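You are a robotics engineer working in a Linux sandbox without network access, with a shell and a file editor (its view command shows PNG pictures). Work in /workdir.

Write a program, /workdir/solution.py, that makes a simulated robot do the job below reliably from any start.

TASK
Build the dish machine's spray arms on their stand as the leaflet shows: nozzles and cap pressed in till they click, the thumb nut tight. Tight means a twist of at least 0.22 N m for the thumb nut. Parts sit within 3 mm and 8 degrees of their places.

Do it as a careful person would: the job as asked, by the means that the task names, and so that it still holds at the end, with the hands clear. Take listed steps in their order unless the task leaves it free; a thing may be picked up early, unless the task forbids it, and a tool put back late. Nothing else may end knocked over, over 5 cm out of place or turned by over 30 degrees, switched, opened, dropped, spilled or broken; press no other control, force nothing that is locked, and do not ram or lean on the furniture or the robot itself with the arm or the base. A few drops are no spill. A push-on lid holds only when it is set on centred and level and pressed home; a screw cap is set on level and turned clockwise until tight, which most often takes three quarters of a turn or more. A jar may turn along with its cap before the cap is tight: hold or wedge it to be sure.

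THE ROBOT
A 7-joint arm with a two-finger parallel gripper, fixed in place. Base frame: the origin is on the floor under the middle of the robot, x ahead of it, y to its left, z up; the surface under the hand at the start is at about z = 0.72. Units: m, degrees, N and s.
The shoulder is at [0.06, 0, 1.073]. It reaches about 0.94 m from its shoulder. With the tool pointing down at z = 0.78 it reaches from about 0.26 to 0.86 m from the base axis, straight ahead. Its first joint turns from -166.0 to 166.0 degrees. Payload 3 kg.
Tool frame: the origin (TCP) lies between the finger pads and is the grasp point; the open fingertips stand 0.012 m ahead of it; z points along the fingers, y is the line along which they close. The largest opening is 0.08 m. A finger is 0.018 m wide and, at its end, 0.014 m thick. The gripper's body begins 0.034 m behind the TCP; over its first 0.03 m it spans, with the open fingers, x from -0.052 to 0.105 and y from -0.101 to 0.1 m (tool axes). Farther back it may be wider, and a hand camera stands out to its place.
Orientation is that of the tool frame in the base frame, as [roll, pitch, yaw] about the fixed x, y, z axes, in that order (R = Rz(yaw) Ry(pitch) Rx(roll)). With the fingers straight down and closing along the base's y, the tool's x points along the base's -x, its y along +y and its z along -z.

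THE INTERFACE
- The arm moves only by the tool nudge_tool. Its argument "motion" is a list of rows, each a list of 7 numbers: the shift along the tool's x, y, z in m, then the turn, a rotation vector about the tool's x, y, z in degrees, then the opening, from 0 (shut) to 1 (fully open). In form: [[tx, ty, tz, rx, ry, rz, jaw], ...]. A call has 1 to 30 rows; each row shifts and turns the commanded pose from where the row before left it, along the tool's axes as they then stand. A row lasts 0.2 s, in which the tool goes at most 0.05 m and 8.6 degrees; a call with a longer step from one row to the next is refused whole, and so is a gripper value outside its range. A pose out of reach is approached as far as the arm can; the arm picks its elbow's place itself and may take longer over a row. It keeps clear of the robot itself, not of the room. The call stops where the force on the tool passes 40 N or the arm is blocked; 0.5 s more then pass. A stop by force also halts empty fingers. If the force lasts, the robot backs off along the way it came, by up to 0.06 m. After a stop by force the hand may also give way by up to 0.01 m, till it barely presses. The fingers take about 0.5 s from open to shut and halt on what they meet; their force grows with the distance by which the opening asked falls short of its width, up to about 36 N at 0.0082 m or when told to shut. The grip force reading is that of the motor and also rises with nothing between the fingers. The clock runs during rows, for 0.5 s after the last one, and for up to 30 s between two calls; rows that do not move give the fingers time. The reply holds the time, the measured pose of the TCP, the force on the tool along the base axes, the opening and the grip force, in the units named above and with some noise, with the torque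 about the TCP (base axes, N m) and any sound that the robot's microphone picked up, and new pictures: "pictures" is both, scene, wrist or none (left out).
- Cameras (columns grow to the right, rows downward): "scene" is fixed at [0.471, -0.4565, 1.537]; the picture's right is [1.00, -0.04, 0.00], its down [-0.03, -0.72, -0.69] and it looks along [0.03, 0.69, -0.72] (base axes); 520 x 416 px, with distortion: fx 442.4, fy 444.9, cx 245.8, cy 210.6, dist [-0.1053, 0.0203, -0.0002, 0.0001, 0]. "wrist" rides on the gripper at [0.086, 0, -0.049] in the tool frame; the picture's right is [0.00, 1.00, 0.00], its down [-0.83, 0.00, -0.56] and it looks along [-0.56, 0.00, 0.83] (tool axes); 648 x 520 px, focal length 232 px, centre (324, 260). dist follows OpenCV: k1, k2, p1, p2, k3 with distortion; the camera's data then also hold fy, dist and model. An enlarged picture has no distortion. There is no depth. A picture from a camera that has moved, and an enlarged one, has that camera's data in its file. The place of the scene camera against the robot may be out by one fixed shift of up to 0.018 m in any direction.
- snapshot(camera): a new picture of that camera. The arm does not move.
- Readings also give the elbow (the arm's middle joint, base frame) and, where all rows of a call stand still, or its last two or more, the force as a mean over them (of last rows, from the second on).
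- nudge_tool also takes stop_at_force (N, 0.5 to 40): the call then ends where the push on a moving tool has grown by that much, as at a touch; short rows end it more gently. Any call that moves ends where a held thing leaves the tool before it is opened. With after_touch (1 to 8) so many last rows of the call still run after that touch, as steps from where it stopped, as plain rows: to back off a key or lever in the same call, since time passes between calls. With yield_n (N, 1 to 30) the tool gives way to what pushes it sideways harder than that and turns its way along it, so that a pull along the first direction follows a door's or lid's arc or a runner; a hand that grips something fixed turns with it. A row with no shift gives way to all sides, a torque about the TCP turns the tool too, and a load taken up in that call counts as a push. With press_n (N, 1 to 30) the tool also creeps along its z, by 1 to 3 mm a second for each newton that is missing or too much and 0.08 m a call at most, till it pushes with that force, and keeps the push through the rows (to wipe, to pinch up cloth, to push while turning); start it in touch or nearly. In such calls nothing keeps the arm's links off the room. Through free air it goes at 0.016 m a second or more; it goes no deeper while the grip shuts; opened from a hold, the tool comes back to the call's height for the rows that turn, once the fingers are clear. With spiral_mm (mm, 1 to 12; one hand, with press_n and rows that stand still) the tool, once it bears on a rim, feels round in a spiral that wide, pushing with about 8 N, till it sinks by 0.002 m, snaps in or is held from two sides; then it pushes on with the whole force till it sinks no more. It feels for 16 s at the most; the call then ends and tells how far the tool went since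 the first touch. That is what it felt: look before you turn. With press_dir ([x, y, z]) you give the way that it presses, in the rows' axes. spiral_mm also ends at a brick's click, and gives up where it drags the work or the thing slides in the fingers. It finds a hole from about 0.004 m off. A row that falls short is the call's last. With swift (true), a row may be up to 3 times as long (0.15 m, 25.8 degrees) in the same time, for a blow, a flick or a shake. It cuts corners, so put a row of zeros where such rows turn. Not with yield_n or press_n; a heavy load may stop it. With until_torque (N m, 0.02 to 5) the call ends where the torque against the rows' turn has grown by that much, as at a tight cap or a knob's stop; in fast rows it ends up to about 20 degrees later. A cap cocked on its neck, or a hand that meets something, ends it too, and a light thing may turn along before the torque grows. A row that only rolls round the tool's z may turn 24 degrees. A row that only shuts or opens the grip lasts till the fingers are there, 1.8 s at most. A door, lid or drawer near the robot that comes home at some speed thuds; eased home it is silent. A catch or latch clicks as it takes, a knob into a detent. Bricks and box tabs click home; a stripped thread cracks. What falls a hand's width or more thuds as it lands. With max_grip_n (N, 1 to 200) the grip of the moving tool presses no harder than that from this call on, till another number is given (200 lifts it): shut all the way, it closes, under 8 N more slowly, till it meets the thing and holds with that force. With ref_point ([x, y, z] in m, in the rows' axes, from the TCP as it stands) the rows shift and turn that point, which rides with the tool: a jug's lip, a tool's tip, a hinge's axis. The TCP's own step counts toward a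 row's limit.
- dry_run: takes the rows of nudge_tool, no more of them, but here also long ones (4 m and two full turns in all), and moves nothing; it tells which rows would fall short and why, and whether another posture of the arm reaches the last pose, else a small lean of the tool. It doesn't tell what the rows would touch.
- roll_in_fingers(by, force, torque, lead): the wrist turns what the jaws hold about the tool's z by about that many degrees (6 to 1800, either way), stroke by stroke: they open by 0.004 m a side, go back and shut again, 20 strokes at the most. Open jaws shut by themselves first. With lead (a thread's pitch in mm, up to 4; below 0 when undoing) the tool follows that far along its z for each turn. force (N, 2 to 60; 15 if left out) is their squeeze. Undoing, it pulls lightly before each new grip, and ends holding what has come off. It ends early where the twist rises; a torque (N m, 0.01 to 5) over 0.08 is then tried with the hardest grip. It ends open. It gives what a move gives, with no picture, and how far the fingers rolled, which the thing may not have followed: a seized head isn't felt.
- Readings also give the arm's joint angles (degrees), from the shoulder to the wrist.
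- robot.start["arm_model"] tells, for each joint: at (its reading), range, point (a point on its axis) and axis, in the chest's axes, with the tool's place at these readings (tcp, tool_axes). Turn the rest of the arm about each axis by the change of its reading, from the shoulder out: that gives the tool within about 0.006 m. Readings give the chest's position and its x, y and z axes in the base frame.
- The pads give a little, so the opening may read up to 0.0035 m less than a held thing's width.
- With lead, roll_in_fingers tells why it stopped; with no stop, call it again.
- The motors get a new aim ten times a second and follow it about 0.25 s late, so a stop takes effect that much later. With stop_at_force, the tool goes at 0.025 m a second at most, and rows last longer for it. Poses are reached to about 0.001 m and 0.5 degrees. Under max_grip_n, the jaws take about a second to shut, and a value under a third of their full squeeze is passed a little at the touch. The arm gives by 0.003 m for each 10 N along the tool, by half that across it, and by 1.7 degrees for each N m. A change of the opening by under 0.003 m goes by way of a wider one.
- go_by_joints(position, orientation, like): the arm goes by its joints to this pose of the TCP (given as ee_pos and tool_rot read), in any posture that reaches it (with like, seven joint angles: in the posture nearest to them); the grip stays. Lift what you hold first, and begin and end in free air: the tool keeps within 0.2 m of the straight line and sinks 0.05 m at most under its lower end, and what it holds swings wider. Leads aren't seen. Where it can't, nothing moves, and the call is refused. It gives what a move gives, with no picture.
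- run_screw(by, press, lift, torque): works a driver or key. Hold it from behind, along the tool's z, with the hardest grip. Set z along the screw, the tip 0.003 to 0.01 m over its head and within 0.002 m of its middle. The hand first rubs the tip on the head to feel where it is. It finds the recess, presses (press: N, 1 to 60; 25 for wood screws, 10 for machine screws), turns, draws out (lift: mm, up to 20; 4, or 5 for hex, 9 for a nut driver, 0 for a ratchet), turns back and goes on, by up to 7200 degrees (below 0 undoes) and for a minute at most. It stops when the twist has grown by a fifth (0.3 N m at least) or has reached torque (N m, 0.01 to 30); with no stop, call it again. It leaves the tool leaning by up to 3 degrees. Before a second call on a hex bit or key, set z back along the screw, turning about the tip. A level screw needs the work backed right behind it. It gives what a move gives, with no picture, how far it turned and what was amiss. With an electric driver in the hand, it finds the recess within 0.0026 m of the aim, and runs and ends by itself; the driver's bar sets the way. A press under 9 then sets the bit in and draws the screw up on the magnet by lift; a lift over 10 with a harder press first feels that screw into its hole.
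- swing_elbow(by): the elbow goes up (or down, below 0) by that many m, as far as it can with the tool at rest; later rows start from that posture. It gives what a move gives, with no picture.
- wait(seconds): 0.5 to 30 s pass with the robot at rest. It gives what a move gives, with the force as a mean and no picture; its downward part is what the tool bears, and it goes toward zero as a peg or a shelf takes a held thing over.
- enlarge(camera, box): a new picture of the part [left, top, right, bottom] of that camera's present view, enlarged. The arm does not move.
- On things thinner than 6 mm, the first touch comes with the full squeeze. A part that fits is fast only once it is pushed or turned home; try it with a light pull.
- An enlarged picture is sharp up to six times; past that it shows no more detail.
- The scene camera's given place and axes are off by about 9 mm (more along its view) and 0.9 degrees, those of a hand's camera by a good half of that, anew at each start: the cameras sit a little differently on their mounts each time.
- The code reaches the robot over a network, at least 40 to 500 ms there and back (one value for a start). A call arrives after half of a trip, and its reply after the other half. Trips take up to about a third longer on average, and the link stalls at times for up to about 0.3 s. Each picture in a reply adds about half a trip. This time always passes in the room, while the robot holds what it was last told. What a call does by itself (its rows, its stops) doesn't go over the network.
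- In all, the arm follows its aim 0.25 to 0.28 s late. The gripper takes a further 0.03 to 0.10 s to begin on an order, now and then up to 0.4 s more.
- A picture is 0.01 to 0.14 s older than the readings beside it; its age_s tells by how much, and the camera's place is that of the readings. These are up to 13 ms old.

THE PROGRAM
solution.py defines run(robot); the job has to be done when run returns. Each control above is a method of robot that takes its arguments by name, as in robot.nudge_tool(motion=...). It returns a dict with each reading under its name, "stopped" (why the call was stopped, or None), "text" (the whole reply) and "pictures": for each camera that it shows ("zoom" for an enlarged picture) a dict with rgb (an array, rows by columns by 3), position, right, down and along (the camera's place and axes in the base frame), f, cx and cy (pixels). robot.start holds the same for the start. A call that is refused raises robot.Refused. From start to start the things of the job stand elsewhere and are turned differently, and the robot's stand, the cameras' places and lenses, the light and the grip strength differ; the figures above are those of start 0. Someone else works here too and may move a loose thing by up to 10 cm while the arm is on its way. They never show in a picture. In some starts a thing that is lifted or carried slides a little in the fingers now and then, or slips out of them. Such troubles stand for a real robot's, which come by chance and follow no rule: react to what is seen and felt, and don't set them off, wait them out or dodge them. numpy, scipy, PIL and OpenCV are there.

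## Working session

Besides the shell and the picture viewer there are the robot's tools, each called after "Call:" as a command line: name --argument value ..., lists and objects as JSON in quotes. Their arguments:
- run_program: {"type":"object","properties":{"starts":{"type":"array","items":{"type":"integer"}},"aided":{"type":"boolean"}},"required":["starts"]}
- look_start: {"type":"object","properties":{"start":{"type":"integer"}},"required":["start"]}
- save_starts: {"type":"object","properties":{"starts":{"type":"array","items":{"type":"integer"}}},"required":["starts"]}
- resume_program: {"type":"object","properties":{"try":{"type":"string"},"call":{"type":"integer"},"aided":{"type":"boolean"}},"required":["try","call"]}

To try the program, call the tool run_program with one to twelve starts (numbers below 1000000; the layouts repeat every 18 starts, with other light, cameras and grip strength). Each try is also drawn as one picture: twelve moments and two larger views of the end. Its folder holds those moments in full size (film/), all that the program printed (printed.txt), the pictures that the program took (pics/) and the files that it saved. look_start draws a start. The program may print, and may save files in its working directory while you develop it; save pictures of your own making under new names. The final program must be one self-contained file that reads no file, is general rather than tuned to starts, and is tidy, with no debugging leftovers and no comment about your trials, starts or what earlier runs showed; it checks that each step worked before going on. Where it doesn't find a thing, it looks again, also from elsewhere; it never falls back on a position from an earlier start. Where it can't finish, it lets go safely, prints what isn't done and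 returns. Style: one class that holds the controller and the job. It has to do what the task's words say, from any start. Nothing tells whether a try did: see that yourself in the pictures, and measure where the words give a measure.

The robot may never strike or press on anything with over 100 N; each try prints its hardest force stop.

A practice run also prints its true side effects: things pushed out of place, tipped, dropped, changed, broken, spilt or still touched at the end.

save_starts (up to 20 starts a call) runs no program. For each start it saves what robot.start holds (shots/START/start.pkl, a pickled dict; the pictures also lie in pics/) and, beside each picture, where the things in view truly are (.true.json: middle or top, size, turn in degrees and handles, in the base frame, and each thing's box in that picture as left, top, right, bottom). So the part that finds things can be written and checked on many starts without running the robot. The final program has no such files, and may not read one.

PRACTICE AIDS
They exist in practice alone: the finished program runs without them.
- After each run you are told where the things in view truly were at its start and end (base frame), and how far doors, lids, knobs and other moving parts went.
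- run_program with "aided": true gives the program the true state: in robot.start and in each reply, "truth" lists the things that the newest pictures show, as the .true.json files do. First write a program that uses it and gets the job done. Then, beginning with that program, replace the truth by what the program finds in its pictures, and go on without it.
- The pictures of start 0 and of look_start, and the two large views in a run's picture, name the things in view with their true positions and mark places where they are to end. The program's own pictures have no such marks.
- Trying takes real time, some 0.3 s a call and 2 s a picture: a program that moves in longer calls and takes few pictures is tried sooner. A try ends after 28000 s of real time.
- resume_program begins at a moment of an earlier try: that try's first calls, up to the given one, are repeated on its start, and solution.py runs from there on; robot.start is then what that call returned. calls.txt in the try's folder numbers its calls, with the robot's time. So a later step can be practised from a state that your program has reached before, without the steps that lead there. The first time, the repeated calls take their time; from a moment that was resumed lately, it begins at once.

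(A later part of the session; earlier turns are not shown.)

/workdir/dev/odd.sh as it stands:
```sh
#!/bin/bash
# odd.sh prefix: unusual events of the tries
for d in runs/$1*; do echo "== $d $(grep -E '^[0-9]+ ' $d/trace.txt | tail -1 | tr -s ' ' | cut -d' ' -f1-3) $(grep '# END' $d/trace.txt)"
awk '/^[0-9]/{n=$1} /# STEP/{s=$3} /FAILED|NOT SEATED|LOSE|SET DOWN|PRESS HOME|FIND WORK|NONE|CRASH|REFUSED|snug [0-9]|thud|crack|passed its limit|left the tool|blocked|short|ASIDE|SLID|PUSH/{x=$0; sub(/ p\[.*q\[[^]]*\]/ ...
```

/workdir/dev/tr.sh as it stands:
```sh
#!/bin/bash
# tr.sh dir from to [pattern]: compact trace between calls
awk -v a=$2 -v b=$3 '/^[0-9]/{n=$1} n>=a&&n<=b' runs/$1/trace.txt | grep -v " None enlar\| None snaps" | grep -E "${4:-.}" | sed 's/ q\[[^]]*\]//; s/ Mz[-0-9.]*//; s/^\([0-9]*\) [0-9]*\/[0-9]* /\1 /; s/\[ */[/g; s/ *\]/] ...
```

Call:
run_program --starts '[73,74,75,76,77,78,79,80]'

```text
start 73: the program ran to its end; ended at 688 s after 462 calls; force stops 0; side effects: none; picture: runs/028_start73/film.png
truly, at the start (base frame, m): spindle stand middle [0.452, 0.358, 0.785], turned -46.0 degrees; thrust ring middle [0.147, 0.389, 0.73], turned 171.0 degrees; square hub middle [0.202, 0.482, 0.763], turned 160.0 degrees; long wash arm middle [0.372, 0.222, 0.73], turned -41.0 degrees; square spacer middle [0.332, 0.612, 0.74], turned 152.0 degrees; short rinse arm middle [0.091, 0.538, 0.736], turned -131.0 degrees; bronze collar middle [0.203, 0.709, 0.73], turned 22.0 degrees; thumb nut middle [0.221, 0.566, 0.736], turned -76.0 degrees; spindle cap middle [0.044, 0.585, 0.729], turned 31.0 degrees; wash nozzle middle [0.432, 0.074, 0.732], turned -158.0 degrees; wash nozzle middle [0.637, 0.241, 0.732], turned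 7.0 degrees; wash nozzle middle [0.766, 0.211, 0.732], turned 9.0 degrees; wash nozzle middle [0.505, 0.045, 0.732], turned 159.0 degrees; wash nozzle middle [0.509, -0.023, 0.732], turned -133.0 degrees; wash nozzle middle [0.743, 0.172, 0.732], turned -92.0 degrees; corner nozzle middle [0.587, 0.38, 0.732], turned 127.0 degrees
truly, at the end (base frame, m): spindle stand middle [0.452, 0.358, 0.785], turned -46.0 degrees; square hub middle [0.452, 0.358, 0.779], turned 134.0 degrees; long wash arm middle [0.452, 0.358, 0.765], turned -46.0 degrees; square spacer middle [0.452, 0.358, 0.787], turned 133.0 degrees; short rinse arm middle [0.452, 0.358, 0.806], turned -137.0 degrees; bronze collar middle [0.452, 0.358, 0.819], turned 41.0 degrees; thumb nut middle [0.452, 0.358, 0.832], turned -153.0 degrees; spindle cap middle [0.452, 0.358, 0.85], turned -1.0 degrees; wash nozzle middle [0.488, 0.32, 0.778], turned 84.0 degrees; wash nozzle middle [0.389, 0.423, 0.778], turned 13.0 degrees; wash nozzle middle [0.362, 0.451, 0.778], turned 36.0 degrees; wash nozzle middle [0.416, 0.395, 0.778], turned -112.0 degrees; wash nozzle middle [0.515, 0.292, 0.778], turned -100.0 degrees; wash nozzle middle [0.542, 0.264, 0.778], turned -45.0 degrees; corner nozzle middle [0.334, 0.479, 0.778], turned 178.0 degrees; corner nozzle middle [0.569, 0.236, 0.778], turned 70.0 degrees
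The spray arms are built.

start 74: the program ran to its end; ended at 822 s after 483 calls; force stops 0; side effects: none; picture: runs/028_start74/film.png
truly, at the start (base frame, m): spindle stand middle [0.405, 0.375, 0.785], turned -43.0 degrees; thrust ring middle [0.415, 0.605, 0.725], turned 102.0 degrees; square hub middle [0.202, 0.489, 0.763], turned -116.0 degrees; long wash arm middle [0.316, 0.27, 0.73], turned -46.0 degrees; square spacer middle [0.113, 0.515, 0.74], turned 89.0 degrees; short rinse arm middle [0.206, 0.748, 0.736], turned -44.0 degrees; bronze collar middle [0.136, 0.445, 0.733], turned -110.0 degrees; thumb nut middle [-0.007, 0.548, 0.732], turned -143.0 degrees; spindle cap middle [0.016, 0.649, 0.729], turned 151.0 degrees; wash nozzle middle [0.756, 0.019, 0.732], turned -95.0 degrees; wash nozzle middle [0.502, 0.182, 0.732], turned -24.0 degrees; wash nozzle middle [0.372, 0.103, 0.732], turned -57.0 degrees; wash nozzle middle [0.498, 0.011, 0.732], turned -111.0 degrees; wash nozzle middle [0.772, 0.174, 0.732], turned 92.0 degrees; wash nozzle middle [0.539, 0.223, 0.732], turned 128.0 degrees; corner nozzle middle [0.55, 0.494, 0.732], turned -160.0 degrees
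truly, at the end (base frame, m): spindle stand middle [0.405, 0.375, 0.785], turned -43.0 degrees; thrust ring middle [0.405, 0.374, 0.74], turned 147.0 degrees; square hub middle [0.405, 0.375, 0.779], turned -134.0 degrees; long wash arm middle [0.405, 0.375, 0.765], turned -43.0 degrees; square spacer middle [0.405, 0.375, 0.787], turned 45.0 degrees; short rinse arm middle [0.405, 0.375, 0.806], turned -136.0 degrees; bronze collar middle [0.406, 0.375, 0.819], turned -115.0 degrees; thumb nut middle [0.405, 0.375, 0.832], turned 154.0 degrees; spindle cap middle [0.405, 0.375, 0.85], turned 155.0 degrees; wash nozzle middle [0.471, 0.313, 0.778], turned -106.0 degrees; wash nozzle middle [0.443, 0.339, 0.778], turned -158.0 degrees; wash nozzle middle [0.338, 0.437, 0.778], turned 12.0 degrees; wash nozzle middle [0.309, 0.463, 0.778], turned 139.0 degrees; wash nozzle middle [0.5, 0.286, 0.778], turned 145.0 degrees; corner nozzle middle [0.528, 0.259, 0.778], turned 137.0 degrees; corner nozzle middle [0.281, 0.49, 0.778], turned 169.0 degrees
The spray arms are built.

start 75: the program ran to its end; ended at 846 s after 468 calls; force stops 0; side effects: none; picture: runs/028_start75/film.png
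truly, at the start (base frame, m): spindle stand middle [0.467, 0.468, 0.785], turned -43.0 degrees; thrust ring middle [0.303, 0.782, 0.725], turned 90.0 degrees; square hub middle [0.261, 0.57, 0.76], turned 140.0 degrees; long wash arm middle [0.322, 0.341, 0.73], turned -42.0 degrees; square spacer middle [0.184, 0.594, 0.74], turned -116.0 degrees; short rinse arm middle [0.054, 0.727, 0.734], turned 81.0 degrees; bronze collar middle [0.25, 0.313, 0.725], turned -73.0 degrees; thumb nut middle [0.296, 0.666, 0.736], turned -11.0 degrees; spindle cap middle [0.243, 0.699, 0.736], turned -127.0 degrees; wash nozzle middle [0.524, 0.09, 0.732], turned 76.0 degrees; wash nozzle middle [0.746, 0.047, 0.732], turned 24.0 degrees; wash nozzle middle [0.547, 0.271, 0.732], turned 135.0 degrees; wash nozzle middle [0.467, 0.295, 0.732], turned 33.0 degrees; wash nozzle middle [0.693, 0.379, 0.732], turned 137.0 degrees; wash nozzle middle [0.654, 0.432, 0.732], turned 142.0 degrees; corner nozzle middle [0.299, 0.252, 0.732], turned -115.0 degrees
truly, at the end (base frame, m): spindle stand middle [0.467, 0.468, 0.785], turned -43.0 degrees; thrust ring middle [0.467, 0.468, 0.74], turned 72.0 degrees; square hub middle [0.466, 0.468, 0.779], turned 136.0 degrees; long wash arm middle [0.466, 0.468, 0.765], turned -42.0 degrees; square spacer middle [0.467, 0.468, 0.787], turned -134.0 degrees; short rinse arm middle [0.466, 0.468, 0.806], turned 45.0 degrees; bronze collar middle [0.467, 0.468, 0.819], turned -131.0 degrees; thumb nut middle [0.467, 0.468, 0.832], turned -124.0 degrees; spindle cap middle [0.467, 0.468, 0.85], turned 177.0 degrees; wash nozzle middle [0.399, 0.53, 0.778], turned 140.0 degrees; wash nozzle middle [0.562, 0.38, 0.778], turned 32.0 degrees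; wash nozzle middle [0.37, 0.556, 0.778], turned -179.0 degrees; wash nozzle middle [0.428, 0.503, 0.778], turned 137.0 degrees; wash nozzle middle [0.505, 0.433, 0.778], turned 58.0 degrees; wash nozzle middle [0.533, 0.407, 0.778], turned 175.0 degrees; corner nozzle middle [0.591, 0.354, 0.778], turned -72.0 degrees
The spray arms are built.

start 76: the program ran to its end; ended at 757 s after 465 calls; force stops 0; side effects: none; picture: runs/028_start76/film.png
truly, at the start (base frame, m): spindle stand middle [0.449, 0.464, 0.785], turned -45.0 degrees; thrust ring middle [0.238, 0.654, 0.733], turned 15.0 degrees; square hub middle [0.315, 0.712, 0.763], turned -51.0 degrees; long wash arm middle [0.305, 0.31, 0.73], turned -49.0 degrees; square spacer middle [0.094, 0.79, 0.732], turned 156.0 degrees; short rinse arm middle [0.175, 0.622, 0.736], turned -46.0 degrees; bronze collar middle [0.202, 0.776, 0.733], turned -142.0 degrees; thumb nut middle [0.104, 0.486, 0.728], turned 113.0 degrees; spindle cap middle [0.321, 0.619, 0.729], turned -110.0 degrees; wash nozzle middle [0.61, 0.429, 0.732], turned 82.0 degrees; wash nozzle middle [0.795, 0.227, 0.732], turned 21.0 degrees; wash nozzle middle [0.701, 0.337, 0.732], turned 65.0 degrees; wash nozzle middle [0.551, 0.066, 0.732], turned 73.0 degrees; wash nozzle middle [0.772, 0.296, 0.732], turned 26.0 degrees; wash nozzle middle [0.414, 0.29, 0.732], turned 40.0 degrees; corner nozzle middle [0.477, 0.08, 0.732], turned 156.0 degrees
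truly, at the end (base frame, m): spindle stand middle [0.449, 0.464, 0.785], turned -45.0 degrees; thrust ring middle [0.449, 0.464, 0.74], turned -37.0 degrees; square hub middle [0.449, 0.464, 0.779], turned -47.0 degrees; long wash arm middle [0.449, 0.464, 0.765], turned -45.0 degrees; square spacer middle [0.449, 0.464, 0.787], turned 133.0 degrees; short rinse arm middle [0.449, 0.464, 0.806], turned -138.0 degrees; bronze collar middle [0.449, 0.464, 0.819], turned -93.0 degrees; thumb nut middle [0.449, 0.464, 0.832], turned 33.0 degrees; spindle cap middle [0.449, 0.464, 0.85], turned -145.0 degrees; wash nozzle middle [0.512, 0.399, 0.778], turned 115.0 degrees; wash nozzle middle [0.54, 0.371, 0.778], turned 79.0 degrees; wash nozzle middle [0.485, 0.427, 0.778], turned -23.0 degrees; wash nozzle middle [0.385, 0.529, 0.778], turned 89.0 degrees; wash nozzle middle [0.357, 0.557, 0.778], turned 5.0 degrees; wash nozzle middle [0.412, 0.501, 0.778], turned 141.0 degrees; corner nozzle middle [0.567, 0.344, 0.778], turned 139.0 degrees
The spray arms are built.

start 77: the program ran to its end; ended at 716 s after 461 calls; force stops 0; side effects: none; picture: runs/028_start77/film.png
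truly, at the start (base frame, m): spindle stand middle [0.402, 0.399, 0.785], turned -44.0 degrees; thrust ring middle [0.276, 0.698, 0.733], turned 53.0 degrees; square hub middle [0.209, 0.618, 0.763], turned 175.0 degrees; long wash arm middle [0.284, 0.32, 0.73], turned -46.0 degrees; square spacer middle [0.443, 0.543, 0.732], turned 23.0 degrees; short rinse arm middle [-0.009, 0.697, 0.733], turned 5.0 degrees; bronze collar middle [0.131, 0.643, 0.733], turned -101.0 degrees; thumb nut middle [0.082, 0.446, 0.728], turned -142.0 degrees; spindle cap middle [0.176, 0.761, 0.736], turned -91.0 degrees; wash nozzle middle [0.288, 0.222, 0.732], turned 143.0 degrees; wash nozzle middle [0.452, 0.089, 0.732], turned -154.0 degrees; wash nozzle middle [0.596, -0.038, 0.732], turned 167.0 degrees; wash nozzle middle [0.678, 0.038, 0.732], turned 144.0 degrees; wash nozzle middle [0.42, 0.143, 0.732], turned 165.0 degrees; wash nozzle middle [0.731, 0.283, 0.732], turned 111.0 degrees; corner nozzle middle [0.598, 0.39, 0.732], turned -67.0 degrees
truly, at the end (base frame, m): spindle stand middle [0.402, 0.399, 0.785], turned -44.0 degrees; long wash arm middle [0.402, 0.398, 0.765], turned -44.0 degrees; square spacer middle [0.402, 0.398, 0.787], turned 45.0 degrees; short rinse arm middle [0.402, 0.399, 0.806], turned 44.0 degrees; bronze collar middle [0.403, 0.398, 0.819], turned -107.0 degrees; thumb nut middle [0.402, 0.399, 0.832], turned 61.0 degrees; spindle cap middle [0.402, 0.399, 0.85], turned -41.0 degrees; wash nozzle middle [0.365, 0.434, 0.778], turned -89.0 degrees; wash nozzle middle [0.468, 0.335, 0.778], turned -106.0 degrees; wash nozzle middle [0.309, 0.489, 0.778], turned -123.0 degrees; wash nozzle middle [0.337, 0.461, 0.778], turned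 -135.0 degrees; wash nozzle middle [0.44, 0.362, 0.778], turned 106.0 degrees; wash nozzle middle [0.496, 0.308, 0.778], turned 153.0 degrees; corner nozzle middle [0.524, 0.281, 0.778], turned -50.0 degrees; corner nozzle middle [0.281, 0.516, 0.778], turned 102.0 degrees; rinse nozzle middle [0.442, 0.437, 0.817], turned 12.0 degrees
The spray arms are built.

start 78: the program ran to its end; ended at 762 s after 460 calls; force stops 0; side effects: none; picture: runs/028_start78/film.png
truly, at the start (base frame, m): spindle stand middle [0.398, -0.285, 0.785], turned -122.0 degrees; thrust ring middle [0.606, 0.126, 0.725], turned 149.0 degrees; square hub middle [0.353, -0.045, 0.755], turned 163.0 degrees; long wash arm middle [0.282, -0.217, 0.73], turned -135.0 degrees; square spacer middle [0.588, -0.023, 0.74], turned 166.0 degrees; short rinse arm middle [0.758, -0.181, 0.733], turned 49.0 degrees; bronze collar middle [0.666, -0.07, 0.733], turned -147.0 degrees; thumb nut middle [0.831, -0.009, 0.728], turned -174.0 degrees; spindle cap middle [0.67, -0.18, 0.736], turned -151.0 degrees; wash nozzle middle [0.18, -0.525, 0.739], turned 161.0 degrees; wash nozzle middle [-0.016, -0.43, 0.732], turned -73.0 degrees; wash nozzle middle [0.212, -0.667, 0.732], turned 41.0 degrees; wash nozzle middle [0.191, -0.235, 0.732], turned -44.0 degrees; wash nozzle middle [0.108, -0.313, 0.732], turned -42.0 degrees; wash nozzle middle [0.287, -0.471, 0.732], turned 51.0 degrees; corner nozzle middle [0.388, -0.481, 0.732], turned -146.0 degrees
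truly, at the end (base frame, m): spindle stand middle [0.398, -0.285, 0.785], turned -122.0 degrees; long wash arm middle [0.397, -0.285, 0.765], turned -122.0 degrees; square spacer middle [0.398, -0.285, 0.787], turned 147.0 degrees; short rinse arm middle [0.397, -0.285, 0.806], turned -35.0 degrees; bronze collar middle [0.397, -0.285, 0.819], turned 144.0 degrees; thumb nut middle [0.398, -0.285, 0.832], turned 153.0 degrees; spindle cap middle [0.398, -0.285, 0.85], turned 152.0 degrees; wash nozzle middle [0.467, -0.175, 0.778], turned -82.0 degrees; wash nozzle middle [0.349, -0.362, 0.778], turned -21.0 degrees; wash nozzle middle [0.425, -0.241, 0.778], turned 167.0 degrees; wash nozzle middle [0.328, -0.395, 0.778], turned -63.0 degrees; wash nozzle middle [0.446, -0.208, 0.778], turned 44.0 degrees; wash nozzle middle [0.37, -0.329, 0.778], turned -94.0 degrees; corner nozzle middle [0.487, -0.142, 0.778], turned -172.0 degrees; corner nozzle middle [0.307, -0.428, 0.778], turned -153.0 degrees; rinse nozzle middle [0.315, -0.228, 0.817], turned -143.0 degrees
The spray arms are built.

start 79: the program ran to its end; ended at 739 s after 483 calls; force stops 0; side effects: none; picture: runs/028_start79/film.png
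truly, at the start (base frame, m): spindle stand middle [0.402, 0.345, 0.785], turned -45.0 degrees; thrust ring middle [-0.028, 0.479, 0.725], turned 52.0 degrees; square hub middle [0.473, 0.502, 0.755], turned -21.0 degrees; long wash arm middle [0.279, 0.233, 0.73], turned -46.0 degrees; square spacer middle [0.121, 0.434, 0.74], turned 1.0 degrees; short rinse arm middle [0.07, 0.637, 0.735], turned 38.0 degrees; bronze collar middle [0.269, 0.527, 0.733], turned 63.0 degrees; thumb nut middle [0.308, 0.577, 0.736], turned 145.0 degrees; spindle cap middle [0.095, 0.326, 0.729], turned 67.0 degrees; wash nozzle middle [0.172, 0.246, 0.732], turned 20.0 degrees; wash nozzle middle [0.423, 0.164, 0.732], turned -110.0 degrees; wash nozzle middle [0.784, 0.105, 0.732], turned -171.0 degrees; wash nozzle middle [0.73, 0.172, 0.732], turned -146.0 degrees; wash nozzle middle [0.676, 0.017, 0.732], turned -116.0 degrees; wash nozzle middle [0.52, 0.175, 0.732], turned 121.0 degrees; corner nozzle middle [0.503, 0.438, 0.732], turned 21.0 degrees
truly, at the end (base frame, m): spindle stand middle [0.402, 0.345, 0.785], turned -45.0 degrees; thrust ring middle [0.402, 0.345, 0.74], turned -67.0 degrees; long wash arm middle [0.402, 0.345, 0.765], turned -45.0 degrees; square spacer middle [0.402, 0.345, 0.787], turned -46.0 degrees; short rinse arm middle [0.402, 0.345, 0.806], turned 42.0 degrees; bronze collar middle [0.402, 0.345, 0.819], turned 43.0 degrees; thumb nut middle [0.402, 0.345, 0.832], turned 54.0 degrees; spindle cap middle [0.402, 0.345, 0.85], turned 68.0 degrees; wash nozzle middle [0.494, 0.253, 0.778], turned -40.0 degrees; wash nozzle middle [0.438, 0.308, 0.778], turned 176.0 degrees; wash nozzle middle [0.466, 0.281, 0.778], turned -82.0 degrees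; wash nozzle middle [0.365, 0.382, 0.778], turned 32.0 degrees; wash nozzle middle [0.31, 0.437, 0.778], turned 155.0 degrees; wash nozzle middle [0.337, 0.409, 0.778], turned 171.0 degrees; corner nozzle middle [0.521, 0.225, 0.778], turned 18.0 degrees; corner nozzle middle [0.282, 0.465, 0.778], turned -148.0 degrees
The spray arms are built.

start 80: the program ran to its end; ended at 827 s after 501 calls; force stops 1, the hardest at 40 N; side effects: none; picture: runs/028_start80/film.png
truly, at the start (base frame, m): spindle stand middle [0.458, 0.005, 0.785], turned -90.0 degrees; thrust ring middle [0.25, 0.298, 0.725], turned -173.0 degrees; square hub middle [0.275, 0.399, 0.758], turned -71.0 degrees; long wash arm middle [0.301, 0.026, 0.73], turned -90.0 degrees; square spacer middle [0.527, 0.347, 0.74], turned 46.0 degrees; short rinse arm middle [0.445, 0.424, 0.736], turned -1.0 degrees; bronze collar middle [0.593, 0.339, 0.732], turned -64.0 degrees; thumb nut middle [0.412, 0.266, 0.736], turned -88.0 degrees; spindle cap middle [0.622, 0.197, 0.729], turned -27.0 degrees; wash nozzle middle [0.558, -0.304, 0.732], turned 87.0 degrees; wash nozzle middle [0.547, -0.419, 0.732], turned 143.0 degrees; wash nozzle middle [0.359, -0.175, 0.732], turned 116.0 degrees; wash nozzle middle [0.469, -0.46, 0.732], turned -147.0 degrees; wash nozzle middle [0.256, -0.199, 0.732], turned -136.0 degrees; wash nozzle middle [0.567, -0.249, 0.732], turned -52.0 degrees; corner nozzle middle [0.299, -0.227, 0.732], turned 104.0 degrees
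truly, at the end (base frame, m): spindle stand middle [0.458, 0.005, 0.785], turned -90.0 degrees; long wash arm middle [0.458, 0.005, 0.765], turned -90.0 degrees; square spacer middle [0.458, 0.005, 0.787], turned -2.0 degrees; short rinse arm middle [0.458, 0.005, 0.806], turned -3.0 degrees; bronze collar middle [0.458, 0.005, 0.819], turned -110.0 degrees; thumb nut middle [0.458, 0.005, 0.832], turned 135.0 degrees; spindle cap middle [0.458, 0.005, 0.85], turned 1.0 degrees; wash nozzle middle [0.457, -0.086, 0.778], turned 63.0 degrees; wash nozzle middle [0.457, -0.125, 0.778], turned 160.0 degrees; wash nozzle middle [0.458, 0.057, 0.778], turned -84.0 degrees; wash nozzle middle [0.458, 0.096, 0.778], turned -88.0 degrees; wash nozzle middle [0.459, 0.135, 0.778], turned -132.0 degrees; wash nozzle middle [0.457, -0.047, 0.779], turned -152.0 degrees; corner nozzle middle [0.459, 0.174, 0.778], turned 172.0 degrees; corner nozzle middle [0.456, -0.164, 0.778], turned -54.0 degrees; rinse nozzle middle [0.403, 0.008, 0.817], turned -74.0 degrees
The spray arms are built.
```

```bash
cd /workdir; bash dev/odd.sh 028 20; ls runs/028_start80 | grep -v '^o[0-9]\|^state'; cat runs/028_start80/printed.txt | head
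```

```text
== runs/028_start73 462 1048/138 687.8    # END 20 fitted 282 MB
s14 c364  # snug 0.403
== runs/028_start74 483 1201/208 822.1    # END 20 fitted 280 MB
s14 c370  # snug 0.443
s18 c437  # SET DOWN True
s18 c459  # PRESS HOME
== runs/028_start75 468 1150/134 845.9    # END 20 fitted 285 MB
s14 c371  # snug 0.450
== runs/028_start76 465 1136/148 757.2    # END 20 fitted 280 MB
s14 c367  # snug 0.380
== runs/028_start77 461 1054/134 715.6    # END 20 fitted 282 MB
s14 c365  # snug 0.447
== runs/028_start78 460 1109/156 761.8    # END 20 fitted 280 MB
s14 c365  # snug 0.477
== runs/028_start79 483 1088/149 738.6    # END 20 fitted 284 MB
s4 c111  # LOSE wash nozzle [676.6 15.8 720. ]
s8 c209  # PRESS HOME
s14 c380  # snug 0.447
== runs/028_start80 501 1166/140 827.1    # END 20 fitted 283 MB
s9 c218 218 628/119 391.4 nudge let_go<put STOPPED:stopped in row 3: the force on the tool passed its limit at 40 N (the
s14 c377  # snug 0.360
s14 c389  # snug 0.333
s14 c402  # snug 0.250
calls.pkl
calls.txt
film
film.png
pics
printed.txt
solution.py
trace.txt
The spray arms are built.
```

```bash
cd /workdir && bash dev/tr.sh 028_start80 212 221 | cut -c1-260; echo; bash dev/tr.sh 028_start74 428 466 | cut -c1-200; echo;  bash dev/tr.sh 028_start79 202 216 | cut -c1-200
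```

```text
212 383.9 travel<line_up p[456.5 -165.1 813.7] r[179.7 -0.1 134.8] F[-0.1 -0.4 -0.4] w17.8
 # held corner nozzle 0.75 d [0.5 -0.1 -0.3] [-0. -0.3 -0.]
 # refit measure_base wash arm 0.80 at [457.3 4.1 764.8] d [-0.2 0. -0.] [0. -0. 0.] tilt 0
 # aim [457.2 -165.3 787.2] lift 0.3
215 386.3 insert<put p[456.7 -165.1 803.6] r[180. -0.5 134.8] F[0. -0.4 -0.1] w17.8
216 387.2 go_by insert<put p[456.7 -165.4 799.] r[180. -0.5 134.8] F[0.1 0.2 1.] w17.8
217 390.0 press<insert p[456.9 -165.1 787.4] r[179.9 -0.4 134.8] F[-4.8 1.2 13.5] w17.8 HEARD:snap
 # insert corner nozzle OK True [-0.3 0.2 0.2] [-4.8 1.2 13.5]
218 391.4 let_go<put p[455.8 -164.7 787.4] r[180. -0.5 134.8] F[0.5 -0.2 0.4] w26.5 STOPPED:stopped in row 3: the force on the tool passed its limit at 40 N (the
219 392.7 let_go<put p[456.6 -165.2 787.7] r[180. -0.4 134.8] F[-1. -0.5 0.8] w26.5
220 394.1 let_go<put p[456.4 -166.3 818.7] r[180. -0.4 134.8] F[-0.2 -0.3 -0.1] w26.5
 # refit seated corner nozzle 0.86 at [456.7 -164.9 777.9] d [-0. -0.1 0.1] [0.6 0.3 0.2] tilt 1
 # STEP 10 corner nozzle call 221
 # plan corner nozzle 0.6s cost 0.9 grip 0.0 risk 0.0 open 14 tilt 0 lift 0 [299.1 -227.1 742.5]

428 700.1 let_go<put p[332.9 304.9 856.9] r[179.8 0.3 59.] F[0.8 0.4 0.6] w23.6
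 # refit seated rinse nozzle 0.80 at [333. 306. 817.7] d [-0. 0. -0.1] [-0.3 0.5 0.3] tilt 1
 # STEP 18 rinse nozzle call 429
 # plan rinse nozzle 58.1s cost 33.1 grip 30.5 risk 0.0 open 14 tilt 50 lift -1 [643.2 -12.6 736.1]
430 731.7 travel<approach p[333.2 303.6 882.1] r[179.5 0.8 59.] F[0.4 -0.1 -0.4] w29.5
431 736.9 go_by travel<approach p[643.8 -12.8 786.6] r[-179.9 -50.1 -173.1] F[1.1 0. 0.3] w29.5
432 738.2 travel<approach p[643.3 -13. 786.1] r[-179.9 -50. -173.] F[-0.4 -0.7 0.] w29.5
 # refit examine rinse nozzle 0.84 at [636. -13.4 732.] d [0. 0. 0.] [-0. -0. -1.2] tilt 180
 # plan rinse nozzle 3.3s cost 30.9 grip 30.5 risk 0.2 open 14 tilt 50 lift -1 [643.1 -11.9 736.1]
434 743.4 fetch p[643.2 -11.8 764.6] r[-179.9 -50. -168.4] F[-0.5 0.6 -0.8] w29.5
435 745.5 lower<fetch p[642.7 -11. 736.] r[-179.9 -50. -168.4] F[-0.1 -0.2 -0.5] w29.5
436 746.6 fetch p[642.5 -10.9 735.5] r[-179.9 -50. -168.4] F[-0.3 0.2 0.8] w14.6
437 747.9 fetch p[643. -10.9 761.2] r[-180. -50. -168.4] F[0.3 0. 0.9] w14.6
 # SET DOWN True
438 749.9 travel<set_down p[641.5 -9.8 810.7] r[-180. -50. -168.4] F[-0.1 0.3 0.5] w14.6
439 753.4 go_by travel<set_down p[193.3 640.7 920.6] r[179.7 20. -30.2] F[0.4 -0.6 -0.2] w14.6
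440 755.5 travel<set_down p[192.9 640.7 771.9] r[179.7 19.9 -30.2] F[0.5 -1. 0.8] w14.6
441 758.8 lower<set_down p[194.8 640.2 745.6] r[179.7 19.9 -30.2] F[0.3 1.4 -0.2] w14.6
442 760.6 let_go<set_down p[195.1 640. 744.5] r[179.8 20. -30.2] F[-0.6 0.8 -0.9] w23.6
443 762.1 let_go<set_down p[195.3 640. 785.2] r[179.9 20. -30.2] F[0.1 0.4 -0.9] w23.6
 # plan rinse nozzle 0.3s cost 25.7 grip 23.5 risk 0.6 open 14 tilt 50 lift 2.2 [183.7 646.5 743.3]
444 764.9 go_by travel<approach p[183.6 646.7 843.5] r[179.8 -50. -30.1] F[-0.4 0.7 1.1] w23.6
445 766.5 travel<approach p[185.2 647.2 793.1] r[179.8 -50.1 -30.] F[-0.1 0.6 0.1] w29.6
 # refit examine rinse nozzle 0.87 at [197.1 638.8 736.] d [0. -0. 0.] [0. 0. -0.1] tilt 90
 # plan rinse nozzle 0.2s cost 24.8 grip 23.5 risk 0.6 open 14 tilt 50 lift 2.2 [187.6 644. 743.3]
447 768.5 fetch p[187.2 646.4 771.] r[179.7 -50.1 -28.2] F[0.7 0.7 0.] w29.6
448 770.6 lower<fetch p[188.6 644.2 742.8] r[179.8 -50.1 -28.3] F[-0.3 0.1 0.3] w29.6
449 771.7 fetch p[188.3 644.1 742.9] r[179.8 -50.1 -28.2] F[0.1 0.7 0.2] w14.8
450 773.0 fetch p[188.2 644.4 768.7] r[179.7 -50.1 -28.2] F[0.3 0.4 0.2] w14.8
451 777.2 go_by travel<line_up p[484.6 442.6 904.1] r[179.9 39.9 -16.2] F[0.2 -0.7 0.4] w14.8
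452 778.9 travel<line_up p[483.8 441.3 855.9] r[179.9 39.9 -16.2] F[0.2 0.3 -0.9] w14.8
 # held rinse nozzle 0.78 d [0.4 0.2 0.1] [0.1 -0.5 -0.1]
 # refit measure_base rinse arm 0.66 at [405.8 374.7 806.7] d [0.5 -0.3 -0.] [-0. 0. -0.2] tilt 0
 # aim [484.7 442. 828.2] lift 2.7
455 781.2 insert<put p[483.1 441. 844.4] r[-179.8 39.4 -16.] F[1. -0.8 -0.1] w14.8
456 782.1 go_by insert<put p[484.6 442.1 840.7] r[-179.8 39.4 -16.] F[-0.2 0.5 1.] w14.8
457 784.8 press<insert p[484. 441.8 831.7] r[-179.9 39.7 -15.9] F[-3.3 -3.1 7.9] w14.8
 # insert rinse nozzle OK False [-0.7 -0.2 3.5] [-3.3 -3.1 7.9]
458 786.6 let_go<put p[484. 441.6 830.9] r[179.8 39.6 -16.4] F[0.8 0.6 0.1] w23.2
459 787.9 let_go<put p[484. 442.8 861.4] r[179.9 39.4 -16.3] F[0.5 -0.1 -0.5] w23.2
 # PRESS HOME
460 789.7 go_by travel<press_home p[478.4 443.5 912.2] r[-179.9 -0.1 -31.3] F[-0.4 0. 0.1] w23.2
461 791.4 travel<press_home p[478.1 444.1 864.5] r[-179.9 -0.1 -31.2] F[-0.7 -0.1 0.7] w23.2
462 792.9 press_home<put p[478.3 442.9 853.6] r[-179.9 -0.1 -31.2] F[-0.2 0.1 -0.3] w0.1
463 795.2 press<press_home p[478.5 443. 841.3] r[-179.8 -0.1 -31.3] F[-1. -4.1 13.5] w0.1 HEARD:snap
464 796.5 press_home<put p[478.1 443.2 865.1] r[179.9 0. -31.3] F[-0.8 -0.3 -0.3] w40.1
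 # refit seated rinse nozzle 0.85 at [477.8 443.1 818.3] d [-0.4 -0.5 0.7] [0.2 -0.3 -0.2] tilt 0
 # STEP 19 cap call 465
 # plan cap 0.5s cost 0.9 grip 0.0 risk 0.0 open 14 tilt 0 lift 0 [16.6 649.5 735.]
466 799.9 go_by travel<approach p[16.7 649.5 784.9] r[180. -0.2 -44.7] F[0.4 0.3 0.] w40.1

202 342.7 travel<line_up p[315.6 434.4 813.2] r[-180. 40.1 -14.9] F[0.1 -0.6 0.1] w17.6
 # held wash nozzle 0.68 d [-0.8 -0.1 0.5] [0.1 -2.3 -0.]
 # refit measure_base wash arm 0.89 at [400.3 344.8 764.7] d [-0.5 0.4 0.] [0. 0. -0.2] tilt 0
 # aim [314.9 435. 786.2] lift 4.6
205 344.6 insert<put p[315.6 434.5 803.] r[179.9 37.6 -15.] F[0.1 -0.4 -0.2] w17.6
206 345.4 go_by insert<put p[314.8 435. 798.2] r[179.9 37.6 -15.1] F[0.1 -0.4 -0.8] w17.6
207 348.0 press<insert p[314.7 435.2 790.9] r[179.9 37.8 -14.9] F[-2.2 -1.9 7.7] w17.6
 # insert wash nozzle OK False [-0.2 0.2 4.7] [-2.2 -1.9 7.7]
208 349.7 let_go<put p[314.7 435.2 790.9] r[179.9 37.6 -15.] F[-0.1 0.8 -0.2] w27.2
209 350.9 let_go<put p[313.9 434.6 821.4] r[179.9 37.6 -15.] F[0.5 0.1 -0.6] w27.2
 # PRESS HOME
210 352.7 go_by travel<press_home p[308.6 436.5 872.5] r[180. 0.1 30.] F[-0.1 0.7 0.2] w27.2
211 354.3 travel<press_home p[308.7 436.2 822.8] r[180. 0.2 29.9] F[-0.6 0.7 0.5] w27.2
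212 355.7 press_home<put p[309.8 436.1 813.] r[180. 0.2 29.9] F[-0.8 -0.1 -0.1] w0.0
213 357.9 press<press_home p[310.6 435.7 802.1] r[-180. 0.1 29.8] F[-0.1 -4. 14.2] w0.0 HEARD:snap
214 359.3 press_home<put p[309.2 435.6 827.6] r[-180. 0.2 29.9] F[-0.1 0.3 0.3] w40.0
 # refit seated wash nozzle 0.77 at [308.7 436.6 777.2] d [0.3 -0.3 -0.4] [0.1 0.5 -0.3] tilt 1
 # STEP 9 corner nozzle call 215
 # plan corner nozzle 1.1s cost 0.6 grip 0.0 risk 0.0 open 14 tilt 0 lift 0 [503.4 438.3 742.5]
216 361.7 travel<approach p[307.5 436. 878.1] r[-180. 0.1 29.8] F[0.2 0.7 -0.5] w40.0
```

Call:
run_program --starts '[81,82,83,84,85,86,87,88]'

```text
start 81: the program ran to its end; ended at 754 s after 490 calls; force stops 0; side effects: none; picture: runs/029_start81/film.png
truly, at the start (base frame, m): spindle stand middle [0.408, 0.274, 0.785], turned -50.0 degrees; thrust ring middle [0.119, 0.474, 0.733], turned 74.0 degrees; square hub middle [0.032, 0.421, 0.755], turned -67.0 degrees; long wash arm middle [0.295, 0.169, 0.73], turned -43.0 degrees; square spacer middle [0.245, 0.408, 0.737], turned -119.0 degrees; short rinse arm middle [0.078, 0.658, 0.732], turned -101.0 degrees; bronze collar middle [0.29, 0.617, 0.733], turned 93.0 degrees; thumb nut middle [0.385, 0.514, 0.728], turned 111.0 degrees; spindle cap middle [0.289, 0.522, 0.736], turned 30.0 degrees; wash nozzle middle [0.535, 0.124, 0.729], turned 47.0 degrees; wash nozzle middle [0.787, 0.103, 0.732], turned -156.0 degrees; wash nozzle middle [0.636, -0.117, 0.732], turned -75.0 degrees; wash nozzle middle [0.48, 0.454, 0.732], turned -128.0 degrees; wash nozzle middle [0.698, -0.031, 0.732], turned -1.0 degrees; wash nozzle middle [0.593, 0.299, 0.732], turned -114.0 degrees; corner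 nozzle middle [0.461, -0.007, 0.732], turned 10.0 degrees
truly, at the end (base frame, m): spindle stand middle [0.408, 0.274, 0.785], turned -50.0 degrees; thrust ring middle [0.409, 0.274, 0.74], turned 14.0 degrees; long wash arm middle [0.408, 0.273, 0.765], turned -50.0 degrees; square spacer middle [0.409, 0.273, 0.787], turned -141.0 degrees; short rinse arm middle [0.408, 0.274, 0.806], turned -142.0 degrees; bronze collar middle [0.408, 0.274, 0.819], turned 77.0 degrees; thumb nut middle [0.408, 0.274, 0.832], turned 53.0 degrees; spindle cap middle [0.408, 0.274, 0.85], turned -21.0 degrees; wash nozzle middle [0.324, 0.372, 0.778], turned -82.0 degrees; wash nozzle middle [0.493, 0.174, 0.778], turned 178.0 degrees; wash nozzle middle [0.442, 0.234, 0.778], turned -71.0 degrees; wash nozzle middle [0.35, 0.343, 0.778], turned -97.0 degrees; wash nozzle middle [0.375, 0.313, 0.778], turned -160.0 degrees; wash nozzle middle [0.467, 0.204, 0.778], turned -154.0 degrees; corner nozzle middle [0.299, 0.402, 0.778], turned 0.0 degrees; corner nozzle middle [0.518, 0.144, 0.778], turned -178.0 degrees
The spray arms are built.

start 82: the program ran to its end; ended at 728 s after 483 calls; force stops 0; side effects: none; picture: runs/029_start82/film.png
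truly, at the start (base frame, m): spindle stand middle [0.469, -0.067, 0.785], turned -84.0 degrees; thrust ring middle [0.497, 0.19, 0.733], turned 3.0 degrees; square hub middle [0.428, 0.206, 0.763], turned 81.0 degrees; long wash arm middle [0.308, -0.04, 0.73], turned -90.0 degrees; square spacer middle [0.547, 0.281, 0.74], turned -32.0 degrees; short rinse arm middle [0.475, 0.445, 0.728], turned -168.0 degrees; bronze collar middle [0.571, 0.184, 0.73], turned -43.0 degrees; thumb nut middle [0.292, 0.36, 0.736], turned 171.0 degrees; spindle cap middle [0.34, 0.362, 0.736], turned 56.0 degrees; wash nozzle middle [0.58, -0.356, 0.732], turned -70.0 degrees; wash nozzle middle [0.47, -0.452, 0.732], turned -120.0 degrees; wash nozzle middle [0.284, -0.309, 0.732], turned 147.0 degrees; wash nozzle middle [0.359, -0.216, 0.732], turned -115.0 degrees; wash nozzle middle [0.291, -0.411, 0.732], turned -176.0 degrees; wash nozzle middle [0.35, -0.533, 0.732], turned -103.0 degrees; corner nozzle middle [0.408, -0.472, 0.732], turned -155.0 degrees
truly, at the end (base frame, m): spindle stand middle [0.469, -0.067, 0.785], turned -84.0 degrees; thrust ring middle [0.469, -0.068, 0.74], turned -4.0 degrees; square hub middle [0.469, -0.068, 0.779], turned 5.0 degrees; long wash arm middle [0.468, -0.068, 0.765], turned -84.0 degrees; square spacer middle [0.469, -0.068, 0.787], turned -85.0 degrees; short rinse arm middle [0.469, -0.068, 0.806], turned -176.0 degrees; bronze collar middle [0.469, -0.067, 0.819], turned -84.0 degrees; thumb nut middle [0.469, -0.067, 0.832], turned 78.0 degrees; spindle cap middle [0.469, -0.067, 0.85], turned -75.0 degrees; wash nozzle middle [0.463, -0.016, 0.778], turned 35.0 degrees; wash nozzle middle [0.459, 0.023, 0.778],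 turned -104.0 degrees; wash nozzle middle [0.478, -0.158, 0.778], turned -178.0 degrees; wash nozzle middle [0.474, -0.119, 0.778], turned 137.0 degrees; wash nozzle middle [0.455, 0.062, 0.778], turned -56.0 degrees; wash nozzle middle [0.481, -0.197, 0.778], turned -80.0 degrees; corner nozzle middle [0.485, -0.236, 0.778], turned 35.0 degrees
The spray arms are built.

start 83: the program ran to its end; ended at 1130 s after 581 calls; force stops 0; side effects: none; picture: runs/029_start83/film.png
truly, at the start (base frame, m): spindle stand middle [0.533, 0.334, 0.785], turned -44.0 degrees; thrust ring middle [0.366, 0.554, 0.733], turned -51.0 degrees; square hub middle [0.447, 0.613, 0.759], turned -115.0 degrees; long wash arm middle [0.437, 0.24, 0.73], turned -45.0 degrees; square spacer middle [0.361, 0.701, 0.736], turned -51.0 degrees; short rinse arm middle [0.145, 0.576, 0.735], turned -141.0 degrees; bronze collar middle [0.276, 0.486, 0.733], turned 49.0 degrees; thumb nut middle [0.517, 0.527, 0.728], turned -55.0 degrees; spindle cap middle [0.293, 0.588, 0.736], turned 170.0 degrees; wash nozzle middle [0.542, 0.045, 0.732], turned 144.0 degrees; wash nozzle middle [0.516, 0.085, 0.732], turned -148.0 degrees; wash nozzle middle [0.92, 0.079, 0.732], turned 34.0 degrees; wash nozzle middle [0.674, 0.339, 0.732], turned -94.0 degrees; wash nozzle middle [0.855, 0.03, 0.732], turned 1.0 degrees; wash nozzle middle [0.408, 0.19, 0.732], turned 172.0 degrees; corner nozzle middle [0.66, 0.182, 0.732], turned 124.0 degrees
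truly, at the end (base frame, m): spindle stand middle [0.533, 0.334, 0.785], turned -44.0 degrees; thrust ring middle [0.533, 0.334, 0.74], turned -89.0 degrees; long wash arm middle [0.533, 0.334, 0.765], turned -45.0 degrees; square spacer middle [0.533, 0.334, 0.787], turned -135.0 degrees; short rinse arm middle [0.533, 0.334, 0.806], turned -136.0 degrees; bronze collar middle [0.532, 0.334, 0.819], turned 48.0 degrees; thumb nut middle [0.533, 0.334, 0.832], turned -160.0 degrees; spindle cap middle [0.533, 0.334, 0.85], turned 160.0 degrees; wash nozzle middle [0.597, 0.27, 0.778], turned -172.0 degrees; wash nozzle middle [0.496, 0.37, 0.778], turned 3.0 degrees; wash nozzle middle [0.441, 0.425, 0.778], turned -26.0 degrees; wash nozzle middle [0.468, 0.398, 0.778], turned -115.0 degrees; wash nozzle middle [0.625, 0.242, 0.778], turned -22.0 degrees; wash nozzle middle [0.57, 0.297, 0.778], turned 60.0 degrees; corner nozzle middle [0.413, 0.453, 0.778], turned 16.0 degrees; corner nozzle middle [0.653, 0.215, 0.778], turned -18.0 degrees
The spray arms are built.

start 84: the program ran to its end; ended at 874 s after 497 calls; force stops 0; side effects: none; picture: runs/029_start84/film.png
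truly, at the start (base frame, m): spindle stand middle [0.496, -0.172, 0.785], turned -91.0 degrees; thrust ring middle [0.602, 0.269, 0.731], turned -10.0 degrees; square hub middle [0.559, 0.152, 0.763], turned 79.0 degrees; long wash arm middle [0.314, -0.147, 0.73], turned -89.0 degrees; square spacer middle [0.581, 0.074, 0.737], turned 159.0 degrees; short rinse arm middle [0.428, 0.336, 0.733], turned 161.0 degrees; bronze collar middle [0.265, 0.138, 0.725], turned -4.0 degrees; thumb nut middle [0.333, 0.145, 0.736], turned -74.0 degrees; spindle cap middle [0.495, 0.135, 0.736], turned -63.0 degrees; wash nozzle middle [0.378, -0.572, 0.732], turned -3.0 degrees; wash nozzle middle [0.283, -0.396, 0.732], turned 48.0 degrees; wash nozzle middle [0.248, -0.282, 0.732], turned 30.0 degrees; wash nozzle middle [0.39, -0.253, 0.732], turned 5.0 degrees; wash nozzle middle [0.377, -0.307, 0.732], turned 83.0 degrees; wash nozzle middle [0.306, -0.555, 0.732], turned -180.0 degrees; corner nozzle middle [0.255, -0.417, 0.732], turned 135.0 degrees
truly, at the end (base frame, m): spindle stand middle [0.496, -0.172, 0.785], turned -91.0 degrees; long wash arm middle [0.496, -0.171, 0.765], turned -91.0 degrees; square spacer middle [0.496, -0.171, 0.787], turned 177.0 degrees; short rinse arm middle [0.496, -0.172, 0.806], turned 176.0 degrees; bronze collar middle [0.496, -0.172, 0.819], turned -35.0 degrees; thumb nut middle [0.496, -0.172, 0.832], turned 153.0 degrees; spindle cap middle [0.496, -0.172, 0.85], turned -61.0 degrees; wash nozzle middle [0.493, -0.301, 0.778], turned 1.0 degrees; wash nozzle middle [0.499, -0.041, 0.778], turned 102.0 degrees; wash nozzle middle [0.498, -0.08, 0.778], turned 101.0 degrees; wash nozzle middle [0.494, -0.262, 0.778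], turned 34.0 degrees; wash nozzle middle [0.497, -0.119, 0.778], turned -72.0 degrees; wash nozzle middle [0.494, -0.223, 0.778], turned -161.0 degrees; corner nozzle middle [0.5, -0.002, 0.778], turned 179.0 degrees; corner nozzle middle [0.492, -0.34, 0.778], turned 56.0 degrees; rinse nozzle middle [0.551, -0.176, 0.817], turned -138.0 degrees
The spray arms are built.

start 85: the program ran to its end; ended at 754 s after 468 calls; force stops 0; side effects: none; picture: runs/029_start85/film.png
truly, at the start (base frame, m): spindle stand middle [0.478, -0.09, 0.785], turned -90.0 degrees; thrust ring middle [0.601, -0.004, 0.725], turned -131.0 degrees; square hub middle [0.477, 0.287, 0.763], turned 133.0 degrees; long wash arm middle [0.313, -0.097, 0.73], turned -90.0 degrees; square spacer middle [0.579, 0.265, 0.74], turned 48.0 degrees; short rinse arm middle [0.463, 0.377, 0.735], turned -177.0 degrees; bronze collar middle [0.246, 0.125, 0.725], turned -168.0 degrees; thumb nut middle [0.463, 0.119, 0.728], turned -27.0 degrees; spindle cap middle [0.277, 0.39, 0.729], turned 84.0 degrees; wash nozzle middle [0.274, -0.433, 0.732], turned 7.0 degrees; wash nozzle middle [0.401, -0.223, 0.732], turned -153.0 degrees; wash nozzle middle [0.24, -0.065, 0.732], turned -156.0 degrees; wash nozzle middle [0.617, -0.272, 0.732], turned 10.0 degrees; wash nozzle middle [0.443, -0.575, 0.732], turned -112.0 degrees; wash nozzle middle [0.607, -0.469, 0.732], turned 148.0 degrees; corner nozzle middle [0.585, -0.227, 0.732], turned 2.0 degrees
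truly, at the end (base frame, m): spindle stand middle [0.478, -0.09, 0.785], turned -90.0 degrees; long wash arm middle [0.478, -0.09, 0.765], turned -90.0 degrees; square spacer middle [0.478, -0.09, 0.787], turned -1.0 degrees; short rinse arm middle [0.478, -0.09, 0.806], turned 178.0 degrees; bronze collar middle [0.478, -0.09, 0.819], turned 133.0 degrees; thumb nut middle [0.478, -0.09, 0.832], turned 163.0 degrees; spindle cap middle [0.478, -0.09, 0.85], turned 16.0 degrees; wash nozzle middle [0.478, -0.181, 0.778], turned 89.0 degrees; wash nozzle middle [0.478, -0.142, 0.778], turned 162.0 degrees; wash nozzle middle [0.478, 0.04, 0.778], turned 174.0 degrees; wash nozzle middle [0.478, -0.038, 0.778], turned 103.0 degrees; wash nozzle middle [0.478, 0.001, 0.778], turned -123.0 degrees; wash nozzle middle [0.478, -0.22, 0.778], turned 95.0 degrees; corner nozzle middle [0.478, -0.259, 0.778], turned -26.0 degrees; corner nozzle middle [0.478, 0.079, 0.778], turned -128.0 degrees; rinse nozzle middle [0.578, -0.094, 0.818], turned -170.0 degrees
The spray arms are built.

start 86: the program ran to its end; ended at 985 s after 516 calls; force stops 0; side effects: none; picture: runs/029_start86/film.png
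truly, at the start (base frame, m): spindle stand middle [0.515, 0.428, 0.785], turned -48.0 degrees; thrust ring middle [0.222, 0.542, 0.733], turned 132.0 degrees; square hub middle [0.119, 0.518, 0.755], turned -23.0 degrees; long wash arm middle [0.393, 0.322, 0.73], turned -49.0 degrees; square spacer middle [0.385, 0.703, 0.74], turned -133.0 degrees; short rinse arm middle [0.17, 0.751, 0.734], turned 22.0 degrees; bronze collar middle [0.305, 0.586, 0.733], turned 43.0 degrees; thumb nut middle [0.158, 0.602, 0.736], turned 77.0 degrees; spindle cap middle [0.521, 0.629, 0.729], turned 107.0 degrees; wash nozzle middle [0.828, 0.279, 0.732], turned -123.0 degrees; wash nozzle middle [0.769, 0.35, 0.729], turned -69.0 degrees; wash nozzle middle [0.761, 0.072, 0.732], turned -102.0 degrees; wash nozzle middle [0.372, 0.248, 0.732], turned -125.0 degrees; wash nozzle middle [0.796, 0.365, 0.732], turned 3.0 degrees; wash nozzle middle [0.676, 0.434, 0.732], turned 158.0 degrees; corner nozzle middle [0.588, 0.048, 0.729], turned -37.0 degrees
truly, at the end (base frame, m): spindle stand middle [0.515, 0.428, 0.785], turned -48.0 degrees; long wash arm middle [0.516, 0.428, 0.765], turned -47.0 degrees; square spacer middle [0.516, 0.427, 0.787], turned -139.0 degrees; short rinse arm middle [0.516, 0.428, 0.806], turned 40.0 degrees; bronze collar middle [0.516, 0.427, 0.819], turned -8.0 degrees; thumb nut middle [0.515, 0.428, 0.832], turned -65.0 degrees; spindle cap middle [0.515, 0.428, 0.85], turned 166.0 degrees; wash nozzle middle [0.577, 0.36, 0.778], turned -153.0 degrees; wash nozzle middle [0.604, 0.332, 0.778], turned -92.0 degrees; wash nozzle middle [0.551, 0.389, 0.778], turned 83.0 degrees; wash nozzle middle [0.454, 0.495, 0.778], turned -145.0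 degrees; wash nozzle middle [0.428, 0.523, 0.778], turned -21.0 degrees; wash nozzle middle [0.481, 0.466, 0.778], turned -165.0 degrees; corner nozzle middle [0.401, 0.552, 0.778], turned -61.0 degrees; corner nozzle middle [0.63, 0.303, 0.778], turned -73.0 degrees; rinse nozzle middle [0.593, 0.492, 0.817], turned 104.0 degrees
The spray arms are built.

start 87: the program ran to its end; ended at 882 s after 477 calls; force stops 0; side effects: none; picture: runs/029_start87/film.png
truly, at the start (base frame, m): spindle stand middle [0.363, 0.348, 0.785], turned -45.0 degrees; thrust ring middle [0.025, 0.417, 0.729], turned 132.0 degrees; square hub middle [0.124, 0.5, 0.763], turned 74.0 degrees; long wash arm middle [0.246, 0.26, 0.73], turned -45.0 degrees; square spacer middle [0.071, 0.55, 0.74], turned 150.0 degrees; short rinse arm middle [-0.008, 0.605, 0.736], turned 41.0 degrees; bronze collar middle [0.007, 0.518, 0.733], turned -52.0 degrees; thumb nut middle [0.219, 0.637, 0.736], turned 128.0 degrees; spindle cap middle [-0.001, 0.763, 0.729], turned 135.0 degrees; wash nozzle middle [0.637, 0.023, 0.732], turned 174.0 degrees; wash nozzle middle [0.417, 0.196, 0.729], turned 27.0 degrees; wash nozzle middle [0.549, 0.327, 0.732], turned 148.0 degrees; wash nozzle middle [0.398, 0.191, 0.732], turned 161.0 degrees; wash nozzle middle [0.488, -0.017, 0.732], turned -49.0 degrees; wash nozzle middle [0.306, 0.131, 0.732], turned -53.0 degrees; corner nozzle middle [0.344, 0.07, 0.732], turned -43.0 degrees
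truly, at the end (base frame, m): spindle stand middle [0.362, 0.348, 0.785], turned -45.0 degrees; thrust ring middle [0.362, 0.348, 0.74], turned 105.0 degrees; square hub middle [0.362, 0.348, 0.779], turned 44.0 degrees; long wash arm middle [0.363, 0.348, 0.765], turned -45.0 degrees; square spacer middle [0.363, 0.348, 0.787], turned 134.0 degrees; short rinse arm middle [0.362, 0.348, 0.806], turned 44.0 degrees; bronze collar middle [0.363, 0.348, 0.819], turned -158.0 degrees; thumb nut middle [0.362, 0.348, 0.832], turned 63.0 degrees; spindle cap middle [0.362, 0.348, 0.85], turned 161.0 degrees; wash nozzle middle [0.4, 0.311, 0.778], turned 175.0 degrees; wash nozzle middle [0.455, 0.256, 0.778], turned -150.0 degrees; wash nozzle middle [0.326, 0.384, 0.778], turned -134.0 degrees; wash nozzle middle [0.427, 0.284, 0.778], turned 135.0 degrees; wash nozzle middle [0.298, 0.412, 0.778], turned 20.0 degrees; wash nozzle middle [0.27, 0.439, 0.778], turned -76.0 degrees; corner nozzle middle [0.483, 0.229, 0.778], turned -53.0 degrees
The spray arms are built.

start 88: the program ran to its end; ended at 726 s after 472 calls; force stops 1, the hardest at 40 N; side effects: none; picture: runs/029_start88/film.png
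truly, at the start (base frame, m): spindle stand middle [0.403, 0.447, 0.785], turned -43.0 degrees; thrust ring middle [0.105, 0.6, 0.733], turned -104.0 degrees; square hub middle [0.063, 0.47, 0.759], turned -91.0 degrees; long wash arm middle [0.283, 0.312, 0.73], turned -45.0 degrees; square spacer middle [0.231, 0.666, 0.74], turned 8.0 degrees; short rinse arm middle [0.081, 0.68, 0.736], turned 45.0 degrees; bronze collar middle [-0.016, 0.528, 0.725], turned -14.0 degrees; thumb nut middle [0.438, 0.556, 0.728], turned -150.0 degrees; spindle cap middle [0.181, 0.833, 0.729], turned -158.0 degrees; wash nozzle middle [0.327, 0.194, 0.732], turned 145.0 degrees; wash nozzle middle [0.513, 0.01, 0.732], turned -58.0 degrees; wash nozzle middle [0.382, 0.142, 0.732], turned -142.0 degrees; wash nozzle middle [0.6, 0.349, 0.732], turned 144.0 degrees; wash nozzle middle [0.67, 0.032, 0.732], turned 86.0 degrees; wash nozzle middle [0.448, 0.236, 0.732], turned -84.0 degrees; corner nozzle middle [0.694, 0.248, 0.732], turned 21.0 degrees
truly, at the end (base frame, m): spindle stand middle [0.403, 0.447, 0.785], turned -43.0 degrees; thrust ring middle [0.404, 0.446, 0.74], turned -95.0 degrees; long wash arm middle [0.404, 0.446, 0.765], turned -43.0 degrees; square spacer middle [0.404, 0.446, 0.787], turned -45.0 degrees; short rinse arm middle [0.404, 0.446, 0.806], turned 44.0 degrees; bronze collar middle [0.403, 0.447, 0.819], turned -117.0 degrees; thumb nut middle [0.403, 0.447, 0.832], turned 177.0 degrees; spindle cap middle [0.403, 0.447, 0.85], turned 161.0 degrees; wash nozzle middle [0.47, 0.384, 0.778], turned 122.0 degrees; wash nozzle middle [0.498, 0.357, 0.778], turned -16.0 degrees; wash nozzle middle [0.338, 0.509, 0.778], turned -136.0 degrees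; wash nozzle middle [0.366, 0.482, 0.778], turned -142.0 degrees; wash nozzle middle [0.309, 0.536, 0.778], turned 176.0 degrees; wash nozzle middle [0.442, 0.411, 0.778], turned 160.0 degrees; corner nozzle middle [0.527, 0.33, 0.778], turned 4.0 degrees; corner nozzle middle [0.281, 0.563, 0.778], turned -164.0 degrees
The spray arms are built.
```

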